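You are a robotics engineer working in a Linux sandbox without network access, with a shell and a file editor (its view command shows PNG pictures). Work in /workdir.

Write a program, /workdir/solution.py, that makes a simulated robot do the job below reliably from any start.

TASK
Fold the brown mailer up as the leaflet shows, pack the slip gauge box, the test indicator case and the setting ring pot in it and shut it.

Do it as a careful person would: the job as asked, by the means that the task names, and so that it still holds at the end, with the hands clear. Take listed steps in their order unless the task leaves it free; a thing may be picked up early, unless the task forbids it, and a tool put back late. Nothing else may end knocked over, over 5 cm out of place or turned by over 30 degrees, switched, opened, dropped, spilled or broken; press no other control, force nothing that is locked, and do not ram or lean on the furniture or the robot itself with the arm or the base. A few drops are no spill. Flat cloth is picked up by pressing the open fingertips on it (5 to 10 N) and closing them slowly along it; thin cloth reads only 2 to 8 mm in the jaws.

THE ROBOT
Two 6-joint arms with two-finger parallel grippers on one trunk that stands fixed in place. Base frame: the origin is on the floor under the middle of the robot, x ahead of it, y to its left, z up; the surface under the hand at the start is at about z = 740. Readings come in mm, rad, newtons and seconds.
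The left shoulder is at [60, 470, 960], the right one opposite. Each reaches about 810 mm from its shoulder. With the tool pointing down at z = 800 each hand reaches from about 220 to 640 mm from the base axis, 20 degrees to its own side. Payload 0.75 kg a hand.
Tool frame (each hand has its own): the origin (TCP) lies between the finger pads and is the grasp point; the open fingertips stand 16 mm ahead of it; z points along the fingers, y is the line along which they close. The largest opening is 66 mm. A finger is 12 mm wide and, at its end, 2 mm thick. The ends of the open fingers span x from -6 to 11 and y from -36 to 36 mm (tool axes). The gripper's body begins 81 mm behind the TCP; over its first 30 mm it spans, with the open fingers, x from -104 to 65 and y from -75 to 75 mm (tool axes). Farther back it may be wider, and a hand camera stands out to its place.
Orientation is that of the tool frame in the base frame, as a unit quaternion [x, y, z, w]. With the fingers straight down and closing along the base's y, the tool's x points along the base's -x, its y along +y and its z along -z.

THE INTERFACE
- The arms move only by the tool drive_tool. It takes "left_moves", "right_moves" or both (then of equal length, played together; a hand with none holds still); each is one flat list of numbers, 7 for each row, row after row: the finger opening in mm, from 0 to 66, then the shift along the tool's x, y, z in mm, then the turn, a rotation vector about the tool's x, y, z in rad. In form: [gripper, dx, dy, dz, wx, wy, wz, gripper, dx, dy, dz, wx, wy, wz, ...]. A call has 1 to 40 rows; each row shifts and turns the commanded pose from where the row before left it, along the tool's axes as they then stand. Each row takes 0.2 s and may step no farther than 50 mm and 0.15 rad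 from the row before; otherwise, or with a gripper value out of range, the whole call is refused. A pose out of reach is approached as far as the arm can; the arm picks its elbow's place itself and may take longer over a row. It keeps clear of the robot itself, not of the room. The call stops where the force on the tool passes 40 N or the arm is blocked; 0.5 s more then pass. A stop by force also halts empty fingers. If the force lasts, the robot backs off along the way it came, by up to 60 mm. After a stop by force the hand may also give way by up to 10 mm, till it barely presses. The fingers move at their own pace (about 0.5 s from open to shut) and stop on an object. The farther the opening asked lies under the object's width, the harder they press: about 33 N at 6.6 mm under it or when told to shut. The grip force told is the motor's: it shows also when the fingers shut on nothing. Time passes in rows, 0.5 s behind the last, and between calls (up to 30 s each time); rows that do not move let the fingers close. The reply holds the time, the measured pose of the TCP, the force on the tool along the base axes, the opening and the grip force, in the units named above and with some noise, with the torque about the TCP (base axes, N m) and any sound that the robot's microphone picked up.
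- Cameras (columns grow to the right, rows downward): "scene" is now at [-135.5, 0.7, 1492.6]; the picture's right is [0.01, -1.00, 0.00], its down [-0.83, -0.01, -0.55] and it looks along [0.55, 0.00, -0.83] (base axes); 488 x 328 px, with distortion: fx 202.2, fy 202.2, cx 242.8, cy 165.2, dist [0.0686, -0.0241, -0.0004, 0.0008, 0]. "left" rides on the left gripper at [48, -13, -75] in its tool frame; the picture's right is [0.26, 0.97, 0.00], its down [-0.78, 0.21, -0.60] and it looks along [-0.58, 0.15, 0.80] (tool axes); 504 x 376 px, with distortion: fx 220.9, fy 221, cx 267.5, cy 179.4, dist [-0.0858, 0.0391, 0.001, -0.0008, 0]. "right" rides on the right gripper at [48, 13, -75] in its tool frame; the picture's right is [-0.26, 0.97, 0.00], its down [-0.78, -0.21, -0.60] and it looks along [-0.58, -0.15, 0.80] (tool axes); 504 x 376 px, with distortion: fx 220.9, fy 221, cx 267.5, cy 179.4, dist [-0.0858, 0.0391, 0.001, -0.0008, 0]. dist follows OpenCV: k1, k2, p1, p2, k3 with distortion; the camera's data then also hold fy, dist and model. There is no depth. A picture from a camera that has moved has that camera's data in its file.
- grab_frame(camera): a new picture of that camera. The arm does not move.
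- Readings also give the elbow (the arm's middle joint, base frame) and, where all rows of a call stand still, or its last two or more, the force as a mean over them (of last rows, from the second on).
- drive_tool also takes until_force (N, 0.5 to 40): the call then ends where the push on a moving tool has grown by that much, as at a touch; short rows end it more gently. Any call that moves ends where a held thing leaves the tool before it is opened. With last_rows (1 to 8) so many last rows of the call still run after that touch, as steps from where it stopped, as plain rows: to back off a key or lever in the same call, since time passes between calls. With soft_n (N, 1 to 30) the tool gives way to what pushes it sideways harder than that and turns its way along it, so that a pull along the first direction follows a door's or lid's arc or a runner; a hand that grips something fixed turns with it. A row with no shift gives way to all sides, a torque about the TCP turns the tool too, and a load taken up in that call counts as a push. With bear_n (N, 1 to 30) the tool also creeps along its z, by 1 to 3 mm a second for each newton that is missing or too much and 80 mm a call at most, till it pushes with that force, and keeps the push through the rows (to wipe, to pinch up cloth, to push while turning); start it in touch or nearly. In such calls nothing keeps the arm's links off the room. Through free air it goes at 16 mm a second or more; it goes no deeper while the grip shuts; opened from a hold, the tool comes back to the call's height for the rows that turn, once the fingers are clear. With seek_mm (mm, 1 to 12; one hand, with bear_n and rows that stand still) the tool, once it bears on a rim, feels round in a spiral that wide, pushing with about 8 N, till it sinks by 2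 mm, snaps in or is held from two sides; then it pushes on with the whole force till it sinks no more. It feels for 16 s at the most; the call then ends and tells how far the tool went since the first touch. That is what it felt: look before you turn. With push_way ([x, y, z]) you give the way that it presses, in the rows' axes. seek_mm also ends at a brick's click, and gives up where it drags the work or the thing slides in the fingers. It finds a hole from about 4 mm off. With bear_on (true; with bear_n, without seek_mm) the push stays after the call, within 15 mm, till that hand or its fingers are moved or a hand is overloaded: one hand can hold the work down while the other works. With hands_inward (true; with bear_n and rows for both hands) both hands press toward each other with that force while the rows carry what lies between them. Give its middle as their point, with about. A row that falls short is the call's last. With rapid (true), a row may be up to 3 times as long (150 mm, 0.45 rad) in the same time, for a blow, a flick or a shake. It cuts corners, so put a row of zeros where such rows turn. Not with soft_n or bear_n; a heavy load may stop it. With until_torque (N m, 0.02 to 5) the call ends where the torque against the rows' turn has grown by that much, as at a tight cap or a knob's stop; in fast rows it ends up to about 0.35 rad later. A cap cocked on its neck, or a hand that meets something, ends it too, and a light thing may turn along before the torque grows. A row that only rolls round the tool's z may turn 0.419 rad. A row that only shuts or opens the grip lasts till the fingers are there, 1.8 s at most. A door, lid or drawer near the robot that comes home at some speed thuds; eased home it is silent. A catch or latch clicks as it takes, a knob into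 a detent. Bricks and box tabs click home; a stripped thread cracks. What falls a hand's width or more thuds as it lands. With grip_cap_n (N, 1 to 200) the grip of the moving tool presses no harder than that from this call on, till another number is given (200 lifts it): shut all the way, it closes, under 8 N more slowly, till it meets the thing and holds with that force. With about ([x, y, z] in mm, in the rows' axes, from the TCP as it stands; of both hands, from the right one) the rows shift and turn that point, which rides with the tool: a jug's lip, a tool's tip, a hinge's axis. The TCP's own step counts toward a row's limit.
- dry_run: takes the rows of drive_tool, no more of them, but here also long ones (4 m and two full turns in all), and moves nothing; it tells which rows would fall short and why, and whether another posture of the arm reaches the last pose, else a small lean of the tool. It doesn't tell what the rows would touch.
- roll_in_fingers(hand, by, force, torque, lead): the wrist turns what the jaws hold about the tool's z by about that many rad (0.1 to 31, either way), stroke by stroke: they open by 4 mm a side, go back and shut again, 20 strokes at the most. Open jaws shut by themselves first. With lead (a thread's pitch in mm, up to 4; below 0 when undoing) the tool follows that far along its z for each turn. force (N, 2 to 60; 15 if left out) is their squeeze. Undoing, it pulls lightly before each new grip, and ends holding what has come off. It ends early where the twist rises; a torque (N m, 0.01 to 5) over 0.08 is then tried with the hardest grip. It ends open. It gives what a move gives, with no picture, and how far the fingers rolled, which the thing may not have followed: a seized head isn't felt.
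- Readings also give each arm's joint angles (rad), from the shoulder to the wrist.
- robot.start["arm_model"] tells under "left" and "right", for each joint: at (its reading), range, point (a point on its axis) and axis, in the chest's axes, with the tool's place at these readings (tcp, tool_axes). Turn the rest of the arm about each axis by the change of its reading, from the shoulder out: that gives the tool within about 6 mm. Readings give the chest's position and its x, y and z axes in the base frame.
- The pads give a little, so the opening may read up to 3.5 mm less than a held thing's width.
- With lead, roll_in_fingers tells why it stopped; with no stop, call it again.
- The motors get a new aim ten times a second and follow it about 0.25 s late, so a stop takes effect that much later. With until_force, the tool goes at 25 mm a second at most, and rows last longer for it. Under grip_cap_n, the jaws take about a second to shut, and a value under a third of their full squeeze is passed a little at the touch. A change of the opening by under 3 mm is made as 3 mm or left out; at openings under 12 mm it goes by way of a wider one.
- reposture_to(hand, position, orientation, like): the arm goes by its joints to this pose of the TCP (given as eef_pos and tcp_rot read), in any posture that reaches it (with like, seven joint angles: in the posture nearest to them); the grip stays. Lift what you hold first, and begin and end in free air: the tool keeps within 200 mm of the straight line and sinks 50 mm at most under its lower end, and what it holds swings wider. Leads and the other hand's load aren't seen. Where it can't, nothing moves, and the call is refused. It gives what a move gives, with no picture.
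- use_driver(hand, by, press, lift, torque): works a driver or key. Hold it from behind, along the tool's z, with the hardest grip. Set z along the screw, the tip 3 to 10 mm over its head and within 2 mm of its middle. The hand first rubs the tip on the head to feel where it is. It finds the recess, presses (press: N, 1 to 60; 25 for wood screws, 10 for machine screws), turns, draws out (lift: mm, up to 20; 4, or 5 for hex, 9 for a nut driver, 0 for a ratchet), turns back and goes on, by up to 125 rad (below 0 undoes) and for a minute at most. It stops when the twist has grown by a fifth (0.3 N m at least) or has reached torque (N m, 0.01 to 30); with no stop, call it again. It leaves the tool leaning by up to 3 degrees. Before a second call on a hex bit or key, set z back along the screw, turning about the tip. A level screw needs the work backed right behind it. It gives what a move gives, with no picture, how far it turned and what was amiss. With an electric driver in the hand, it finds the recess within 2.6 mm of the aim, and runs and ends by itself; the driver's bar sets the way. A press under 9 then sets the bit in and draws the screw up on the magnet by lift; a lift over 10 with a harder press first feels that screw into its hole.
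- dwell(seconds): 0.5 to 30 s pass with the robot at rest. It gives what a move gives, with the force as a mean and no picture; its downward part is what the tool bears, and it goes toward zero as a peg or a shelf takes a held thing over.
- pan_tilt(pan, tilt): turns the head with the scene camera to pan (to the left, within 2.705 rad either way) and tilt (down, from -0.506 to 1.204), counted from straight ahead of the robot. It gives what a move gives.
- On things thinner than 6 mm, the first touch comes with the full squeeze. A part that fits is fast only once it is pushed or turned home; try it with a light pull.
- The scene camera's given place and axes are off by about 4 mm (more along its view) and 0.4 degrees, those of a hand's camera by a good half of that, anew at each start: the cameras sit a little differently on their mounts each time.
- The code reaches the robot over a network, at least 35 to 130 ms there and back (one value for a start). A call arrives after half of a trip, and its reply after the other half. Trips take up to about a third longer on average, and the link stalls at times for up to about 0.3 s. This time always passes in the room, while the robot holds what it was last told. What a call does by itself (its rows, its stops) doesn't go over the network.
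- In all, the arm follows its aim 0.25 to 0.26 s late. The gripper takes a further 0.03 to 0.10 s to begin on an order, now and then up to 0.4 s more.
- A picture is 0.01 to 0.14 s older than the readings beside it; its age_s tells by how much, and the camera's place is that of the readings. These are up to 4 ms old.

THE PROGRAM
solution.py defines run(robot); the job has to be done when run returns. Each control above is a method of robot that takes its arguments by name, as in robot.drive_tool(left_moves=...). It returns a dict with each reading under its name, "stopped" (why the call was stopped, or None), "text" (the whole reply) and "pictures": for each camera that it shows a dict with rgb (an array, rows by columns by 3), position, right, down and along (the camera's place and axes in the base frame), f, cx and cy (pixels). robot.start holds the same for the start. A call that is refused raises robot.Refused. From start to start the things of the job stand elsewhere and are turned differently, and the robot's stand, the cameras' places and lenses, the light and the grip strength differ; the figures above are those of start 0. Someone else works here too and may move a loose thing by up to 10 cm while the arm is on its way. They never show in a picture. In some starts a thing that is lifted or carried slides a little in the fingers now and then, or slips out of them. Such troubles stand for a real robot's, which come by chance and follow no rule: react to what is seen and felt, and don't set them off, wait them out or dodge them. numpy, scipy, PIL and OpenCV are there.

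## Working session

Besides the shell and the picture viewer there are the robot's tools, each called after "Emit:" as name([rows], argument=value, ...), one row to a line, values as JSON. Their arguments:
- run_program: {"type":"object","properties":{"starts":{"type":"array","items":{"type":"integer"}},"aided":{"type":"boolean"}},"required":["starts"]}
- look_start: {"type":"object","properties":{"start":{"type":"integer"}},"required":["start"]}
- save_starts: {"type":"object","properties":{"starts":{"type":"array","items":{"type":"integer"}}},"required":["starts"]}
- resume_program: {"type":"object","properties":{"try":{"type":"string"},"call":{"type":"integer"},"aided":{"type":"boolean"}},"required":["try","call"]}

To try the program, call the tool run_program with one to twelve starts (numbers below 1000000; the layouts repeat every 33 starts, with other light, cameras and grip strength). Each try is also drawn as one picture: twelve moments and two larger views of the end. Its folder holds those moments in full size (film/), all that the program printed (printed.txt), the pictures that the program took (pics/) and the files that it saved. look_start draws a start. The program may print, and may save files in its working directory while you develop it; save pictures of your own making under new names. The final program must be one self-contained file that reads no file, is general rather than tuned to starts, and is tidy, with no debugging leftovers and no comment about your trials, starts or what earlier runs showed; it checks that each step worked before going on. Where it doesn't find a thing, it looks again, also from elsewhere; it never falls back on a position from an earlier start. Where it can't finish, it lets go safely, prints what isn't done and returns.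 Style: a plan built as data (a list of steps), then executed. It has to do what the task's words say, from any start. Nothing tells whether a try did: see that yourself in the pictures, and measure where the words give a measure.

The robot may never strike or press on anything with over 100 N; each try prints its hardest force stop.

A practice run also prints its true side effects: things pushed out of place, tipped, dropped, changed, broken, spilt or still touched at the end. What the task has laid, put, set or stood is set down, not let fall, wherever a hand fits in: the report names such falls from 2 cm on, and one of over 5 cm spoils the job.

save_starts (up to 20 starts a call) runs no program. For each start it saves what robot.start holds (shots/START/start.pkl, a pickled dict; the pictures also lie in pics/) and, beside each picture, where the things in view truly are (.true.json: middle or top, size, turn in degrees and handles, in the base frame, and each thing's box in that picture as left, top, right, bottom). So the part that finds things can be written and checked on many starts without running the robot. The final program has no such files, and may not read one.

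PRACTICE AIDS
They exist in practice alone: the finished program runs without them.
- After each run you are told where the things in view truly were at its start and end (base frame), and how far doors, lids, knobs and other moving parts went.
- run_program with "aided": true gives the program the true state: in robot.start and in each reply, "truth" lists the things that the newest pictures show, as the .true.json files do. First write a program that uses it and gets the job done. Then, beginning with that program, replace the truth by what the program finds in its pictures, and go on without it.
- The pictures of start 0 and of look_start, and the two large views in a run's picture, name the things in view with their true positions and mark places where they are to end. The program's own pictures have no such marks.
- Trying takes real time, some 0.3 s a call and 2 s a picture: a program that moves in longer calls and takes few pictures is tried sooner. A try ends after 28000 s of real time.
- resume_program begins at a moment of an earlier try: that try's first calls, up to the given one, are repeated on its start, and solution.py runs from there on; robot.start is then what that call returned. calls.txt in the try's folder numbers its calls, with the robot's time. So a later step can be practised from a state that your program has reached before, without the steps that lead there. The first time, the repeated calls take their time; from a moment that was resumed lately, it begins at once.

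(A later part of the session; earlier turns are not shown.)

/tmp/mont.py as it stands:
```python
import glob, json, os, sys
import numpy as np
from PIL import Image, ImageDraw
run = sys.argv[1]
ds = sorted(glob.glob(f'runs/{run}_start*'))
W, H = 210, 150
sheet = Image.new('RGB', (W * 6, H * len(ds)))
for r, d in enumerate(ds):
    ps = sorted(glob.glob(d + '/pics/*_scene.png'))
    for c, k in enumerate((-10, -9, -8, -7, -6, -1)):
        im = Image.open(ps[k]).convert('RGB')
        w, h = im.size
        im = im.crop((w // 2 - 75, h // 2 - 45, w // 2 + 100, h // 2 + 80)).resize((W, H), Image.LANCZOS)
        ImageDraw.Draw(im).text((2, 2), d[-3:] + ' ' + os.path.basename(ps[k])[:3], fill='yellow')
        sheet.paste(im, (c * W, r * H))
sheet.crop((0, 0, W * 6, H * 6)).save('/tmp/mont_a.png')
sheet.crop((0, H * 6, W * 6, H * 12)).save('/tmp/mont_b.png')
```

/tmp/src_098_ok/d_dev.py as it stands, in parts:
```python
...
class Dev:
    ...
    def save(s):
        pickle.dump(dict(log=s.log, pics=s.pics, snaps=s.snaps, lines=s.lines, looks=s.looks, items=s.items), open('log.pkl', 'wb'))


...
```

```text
truly, parts that move: brown mailer back wall turns from 90 (shut) to 0 (open) degrees: -0 at the start, -0 to 161.1 on the way, 90.9 at the end; brown mailer lid turns from 90 (shut) to 0 (open) degrees: -0 at the start, -0 to 91.5 on the way, 91.5 at the end; brown mailer right back ear turns from 90 (shut) to 0 (open) degrees: 0 at the start, -41.9 to 154.7 on the way, 89.5 at the end; brown mailer right lid wing turns from 90 (shut) to 0 (open) degrees: 0 at the start, -0.6 to 117.4 on the way, 88.8 at the end; brown mailer right outer wall turns from 90 (shut) to 0 (open) degrees: -0 at the start, -0 to 90.5 on the way, 89.6 at the end; brown mailer left back ear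 turns from 90 (shut) to 0 (open) degrees: 0 at the start, -74.7 to 144.9 on the way, 89.5 at the end; brown mailer left lid wing turns from 90 (shut) to 0 (open) degrees: 0 at the start, -1.2 to 119 on the way, 88.8 at the end; brown mailer right wall top turns from 90 (shut) to 0 (open) degrees: 0 at the start, 0 to 80.9 on the way, 78.3 at the end
The mailer is folded, packed and shut.

start 237: the program ran to its end; ended at 1129 s after 637 calls; force stops 0; side effects: none; picture: runs/103_start237/film.png
truly, at the start (base frame, mm): brown mailer middle [312.0, -312.0, 741.0], turned -107.0 degrees; slip gauge box middle [437.0, 12.0, 754.0], turned -91.0 degrees; brown mailer inside top [316.0, -313.0, 743.0], turned -107.0 degrees; test indicator case middle [358.0, 19.0, 754.0], turned -100.0 degrees; setting ring pot middle [280.0, 26.0, 754.0], turned -95.0 degrees; outgoing tray middle [358.0, 19.0, 747.0], turned -95.0 degrees; brown mailer left inner wall middle [365.0, -135.0, 741.0], turned to 0.0 degrees (shut 90.0, open 0.0); brown mailer left front ear middle [268.0, -174.0, 741.0], turned to -0.0 degrees (shut 90.0, open 0.0); brown mailer left wall top middle [356.0, -164.0, 741.0], turned to 0.0 degrees (shut 90.0, open 0.0); brown mailer left outer wall middle [348.0, -192.0, 741.0], turned to -0.0 degrees (shut 90.0, open 0.0); brown mailer back wall middle [392.0, -336.0, 741.0], turned to -0.0 degrees (shut 90.0, open 0.0); brown mailer lid middle [469.0, -359.0, 741.0], turned to -0.0 degrees (shut 90.0, open 0.0); brown mailer right back ear middle [356.0, -450.0, 741.0], turned to 0.0 degrees (shut 90.0, open 0.0); brown mailer right lid wing middle [440.0, -461.0, 741.0], turned to 0.0 degrees (shut 90.0, open 0.0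); brown mailer right outer wall middle [276.0, -432.0, 741.0], turned to -0.0 degrees (shut 90.0, open 0.0); brown mailer left back ear middle [425.0, -221.0, 741.0], turned to 0.0 degrees (shut 90.0, open 0.0)
truly, at the end (base frame, mm): brown mailer left wall top middle [385.0, -108.0, 795.0], turned to 79.9 degrees (shut 90.0, open 0.0); brown mailer right wall top middle [387.0, -299.0, 795.0], turned to 79.9 degrees (shut 90.0, open 0.0); brown mailer left lid wing middle [385.0, -116.0, 773.0], turned to 88.8 degrees (shut 90.0, open 0.0); brown mailer left outer wall middle [385.0, -105.0, 768.0], turned to 89.6 degrees (shut 90.0, open 0.0); brown mailer left inner wall middle [385.0, -112.0, 770.0], turned to 99.2 degrees (shut 90.0, open 0.0); brown mailer right lid wing middle [387.0, -291.0, 773.0], turned to 88.8 degrees (shut 90.0, open 0.0); brown mailer right inner wall middle [387.0, -295.0, 770.0], turned to 99.2 degrees (shut 90.0, open 0.0); brown mailer right outer wall middle [387.0, -302.0, 768.0], turned to 89.6 degrees (shut 90.0, open 0.0); brown mailer lid middle [387.0, -203.0, 792.0], turned to 91.5 degrees (shut 90.0, open 0.0); brown mailer front wall middle [329.0, -204.0, 768.0], turned to 89.4 degrees (shut 90.0, open 0.0); brown mailer tuck flap middle [332.0, -204.0, 767.0], turned to 88.0 degrees (shut 90.0, open 0.0); outgoing tray middle [359.0, 19.0, 747.0], turned -96.0 degrees; brown mailer back wall middle [442.0, -203.0, 768.0], turned to 90.9 degrees (shut 90.0, open 0.0); red banana plug middle [452.0, 145.0, 746.0], turned -90.0 degrees; red banana plug middle [452.0, 185.0, 746.0], turned -90.0 degrees; yellow banana plug middle [452.0, 230.0, 746.0], turned -90.0 degrees
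truly, parts that move: brown mailer left inner wall turns from 90 (shut) to 0 (open) degrees: 0 at the start, 0 to 110.6 on the way, 99.2 at the end; brown mailer left front ear turns from 90 (shut) to 0 (open) degrees: -0 at the start, -0 to 157.5 on the way, 89.5 at the end; brown mailer left wall top turns from 90 (shut) to 0 (open) degrees: 0 at the start, -0.4 to 98.8 on the way, 79.9 at the end; brown mailer left outer wall turns from 90 (shut) to 0 (open) degrees: -0 at the start, -0 to 90.5 on the way, 89.6 at the end; brown mailer back wall turns from 90 (shut) to 0 (open) degrees: -0 at the start, -0 to 161.2 on the way, 90.9 at the end; brown mailer lid turns from 90 (shut) to 0 (open) degrees: -0 at the start, -0 to 91.5 on the way, 91.5 at the end; brown mailer right back ear turns from 90 (shut) to 0 (open) degrees: 0 at the start, -42.1 to 154.3 on the way, 89.5 at the end; brown mailer right lid wing turns from 90 (shut) to 0 (open) degrees: 0 at the start, -0.8 to 118.1 on the way, 88.8 at the end
slide the blank between the hands: stopped in row 3 (right hand): the force on the tool changed by as much as was asked
The mailer is folded, packed and shut.
```

```bash
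cd /workdir && md5sum solution.py /tmp/final_103.py runs/103_start176/solution.py && for d in runs/103_start*; do echo "== $d: $(cat $d/printed.txt | tr '\n' '|')"; done; python3 /tmp/mont.py 103; grep -n "stopped" solution.py
```

```text
008c7c7247234fc745ea99c04b957d76  solution.py
008c7c7247234fc745ea99c04b957d76  /tmp/final_103.py
008c7c7247234fc745ea99c04b957d76  runs/103_start176/solution.py
== runs/103_start166: The mailer is folded, packed and shut.|
== runs/103_start167: The mailer is folded, packed and shut.|
== runs/103_start168: The mailer is folded, packed and shut.|
== runs/103_start169: The mailer is folded, packed and shut.|
== runs/103_start170: The mailer is folded, packed and shut.|
== runs/103_start172: The mailer is folded, packed and shut.|
== runs/103_start173: The mailer is folded, packed and shut.|
== runs/103_start174: The mailer is folded, packed and shut.|
== runs/103_start175: The mailer is folded, packed and shut.|
== runs/103_start176: The mailer is folded, packed and shut.|
== runs/103_start204: The mailer is folded, packed and shut.|
== runs/103_start237: slide the blank between the hands: stopped in row 3 (right hand): the force on the tool changed by as much as was asked|The mailer is folded, packed and shut.|
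461:            stopped = reply['stopped'] or ''
463:            if 'left the tool' in stopped and not carrying:
464:                rows = sent[int(re.search(r'row (\d+)', stopped)[1]) - 1:] + rows
466:            elif stopped or (shortfalls > (5, 0.09)).any():
469:                raise Setback(stopped.split(';')[0] or 'a pose was out of reach')
470:            if stopped or shortfalls.any():
```

View /tmp/mont_a.png

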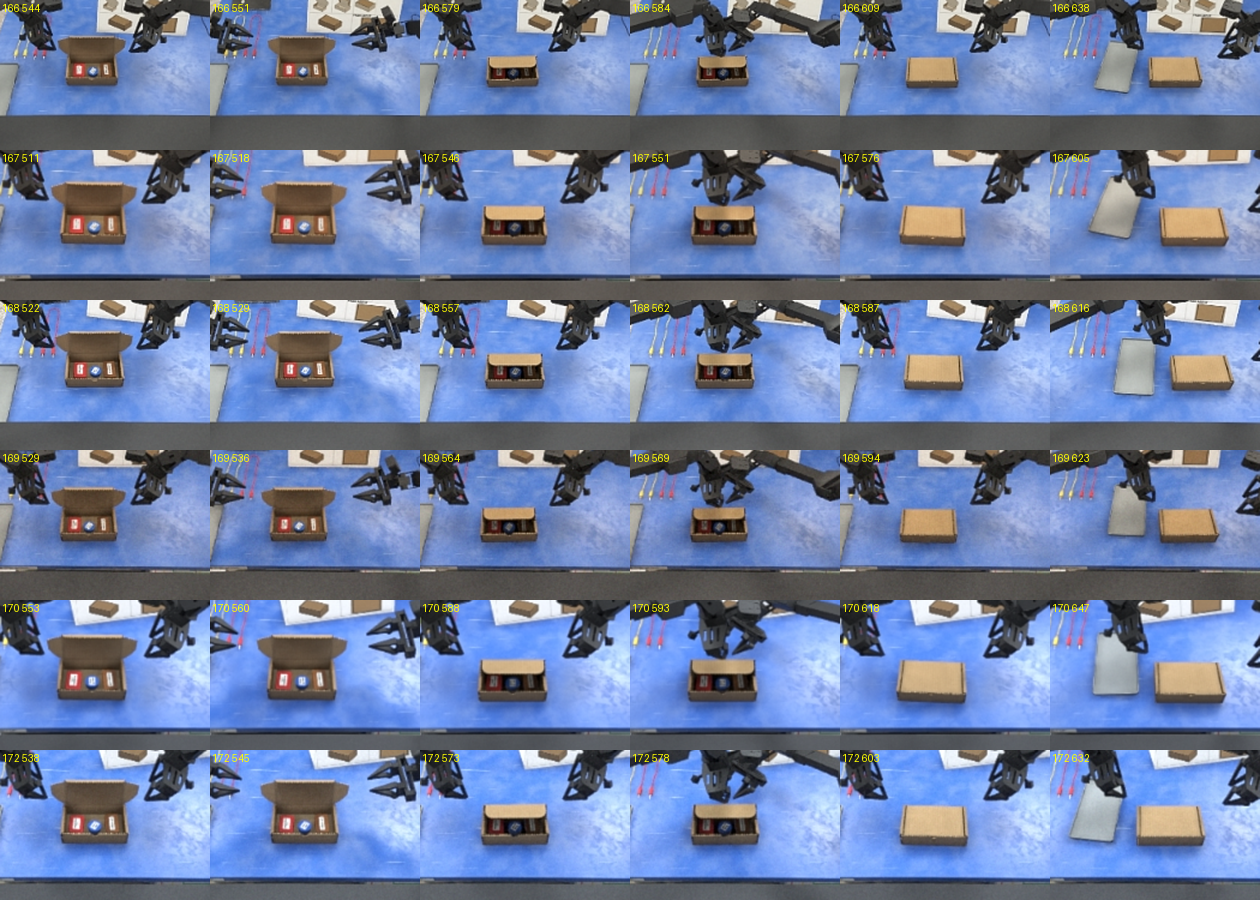

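View /tmp/mont_b.png

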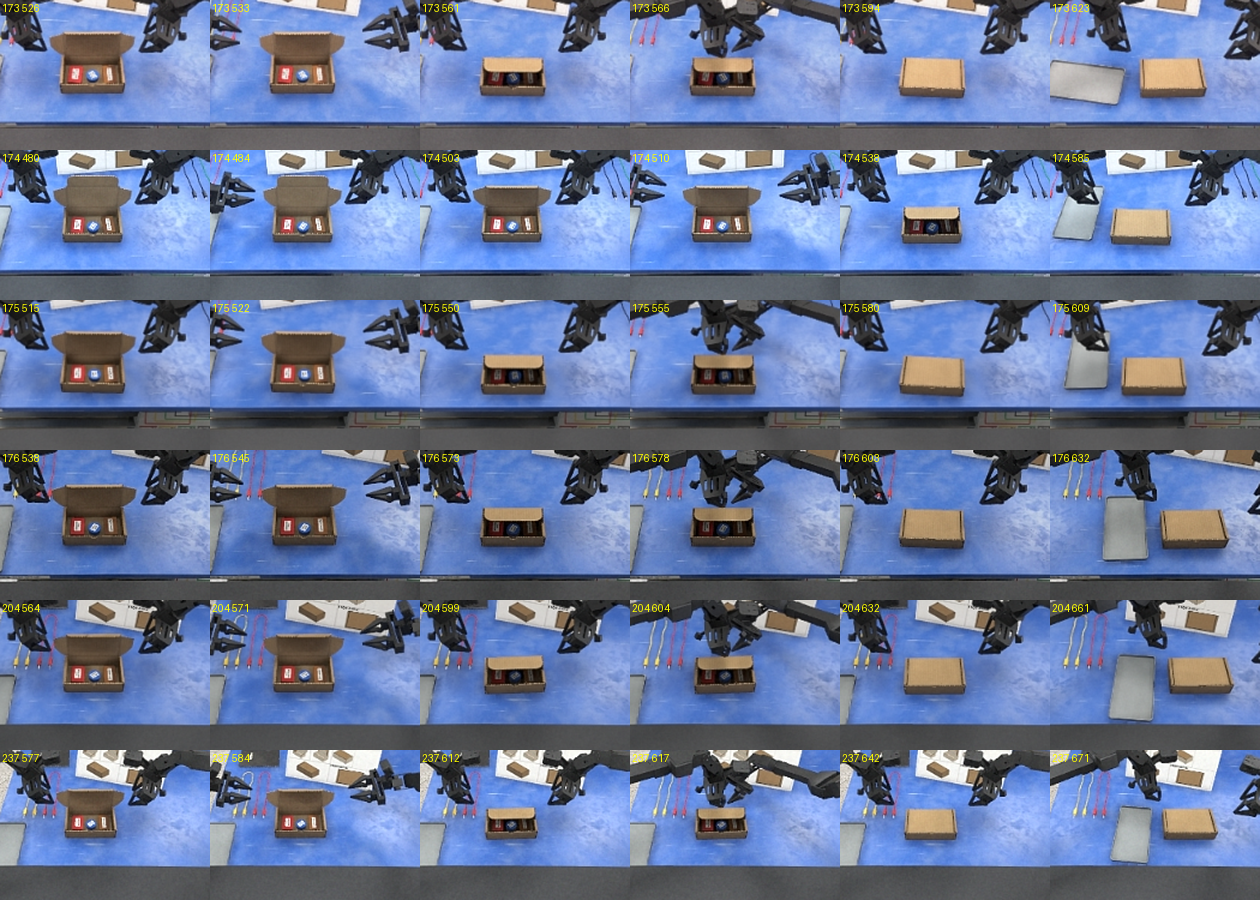

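```bash
cd /workdir && grep -n "suppress\|except Setback" -A2 solution.py | cut -c1-150; grep -n "^def roll_wall" -A75 solution.py | grep -n -i "click\|heard\|notes\|Setback"; python3 - <<'EOF'
import glob
from PIL import Image, ImageDraw
sheet = Image.new('RGB', (1260, 640))
for r, s in enumerate((204, 237)):
    ps = sorted(glob.glob(f'runs/103_start{s}/pics/*_scene.png'))
    rs = sorted(glob.glob(f'runs/103_start{s}/pics/*_right.png'))
    n = int(ps[-10].split('/')[-1][:3])
    near = [p for p in rs if int(p.split('/')[-1][:3]) < n]
    for c, p in enumerate((near[-1], rs[-2], ps[-10])):
        im = Image.open(p).convert('RGB'); w, h = im.size
        if 'scene' in p: im = im.crop((w // 2 - 45, h // 2 - 20, w // 2 + 60, h // 2 + 60))
        im = im.resize((420, 320), Image.LANCZOS)
        ImageDraw.Draw(im).text((2, 2), f'{s} ' + p.split('/')[-1], fill='yellow')
        sheet.paste(im, (c * 420, r * 320))
sheet.save('/tmp/mont_c.png')
EOF
tail -62 runs/103_start176/calls.txt | tr '\n' ';'
```

```text
443:        except Setback:
444-            for arm in self.arms:
445-                vars(arm).update(before[arm])
--
1031:                except Setback:
1032-                    continue
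1033-                self.rig.wait(0.5)
--
1092:            except Setback:
1093-                self.back_off()
1094-                continue
--
1135:            with contextlib.suppress(Setback):
1136-                arm.move(start, grip=min(66, arm.width + 14 * (arm.width > 0.7)), settle=3)
1137-            for way in (back, UP) if apply(start, TIP)[2] < 170 else ():
1138:                with contextlib.suppress(Setback):
1139-                    arm.move(shifted(start, 65 * way), step=15)
1140-                    break
--
1384:    except Setback:
1385-        job.back_off()
1386-        # The blank may have stayed tipped onto its lid; a touch on the base lays it down again.
--
1798:        except Setback:
1799-            if arm.width > width - 5:
1800-                arm.move(shifted(arm.goal, (path[1] - arm.goal)[2, 3] * UP), *path[2:-3], path[1], path[0], step=15)
--
2067:        except Setback as setback:
2068-            print(f'{step.title}: {setback}')
2069-            job.back_off()
6:1619-    job.notes.discard(f'{SIDES[s]} wall')
11:1624-    if not job.notes & {'left wall', 'right wall'} and roll < 160:
32:1645-        raise Setback('the inner wall has caught on an ear')
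537 945.2 s grab_frame;538 945.3 s grab_frame;539 945.4 s grab_frame;540 949.6 s drive_tool;541 951.1 s drive_tool;542 951.1 s grab_frame;543 952.5 s drive_tool;544 954.5 s drive_tool;545 955.5 s drive_tool;546 956.2 s drive_tool;547 957.4 s drive_tool;548 958.4 s drive_tool;549 959.1 s drive_tool;550 959.9 s drive_tool;551 961.1 s drive_tool;552 961.8 s drive_tool;553 962.6 s drive_tool;554 963.5 s drive_tool;555 964.4 s drive_tool;556 965.1 s drive_tool;557 966.3 s drive_tool;558 967.5 s drive_tool;559 968.6 s drive_tool;560 969.8 s drive_tool;561 971.0 s drive_tool;562 979.5 s dwell;563 981.4 s drive_tool;564 983.2 s drive_tool;565 986.5 s drive_tool;566 987.6 s dwell;567 987.7 s grab_frame;568 987.7 s grab_frame;569 987.8 s grab_frame;570 990.3 s drive_tool;571 992.2 s drive_tool;572 992.3 s grab_frame;573 994.2 s drive_tool;574 998.2 s drive_tool;575 999.6 s drive_tool;576 1001.3 s drive_tool;577 1003.7 s drive_tool;578 1004.8 s dwell;579 1004.8 s grab_frame;580 1004.9 s grab_frame;581 1005.0 s grab_frame;582 1009.6 s drive_tool;583 1009.7 s grab_frame;584 1012.4 s drive_tool;585 1013.2 s drive_tool;586 1014.4 s drive_tool;587 1015.9 s drive_tool;588 1021.3 s drive_tool;589 1023.3 s drive_tool;590 1024.5 s drive_tool;591 1028.7 s drive_tool;592 1028.7 s grab_frame;593 1033.5 s drive_tool;594 1034.4 s drive_tool;595 1035.5 s dwell;596 1035.5 s grab_frame;597 1035.6 s grab_frame;598 1035.7 s grab_frame;
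```

View /tmp/mont_c.png

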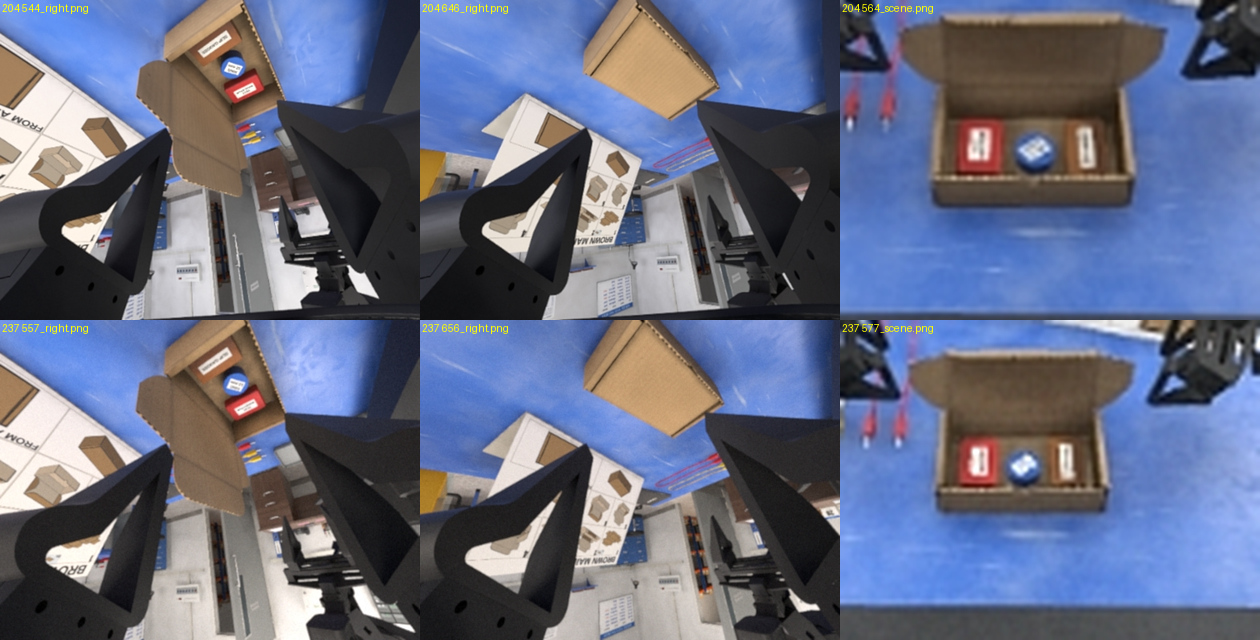

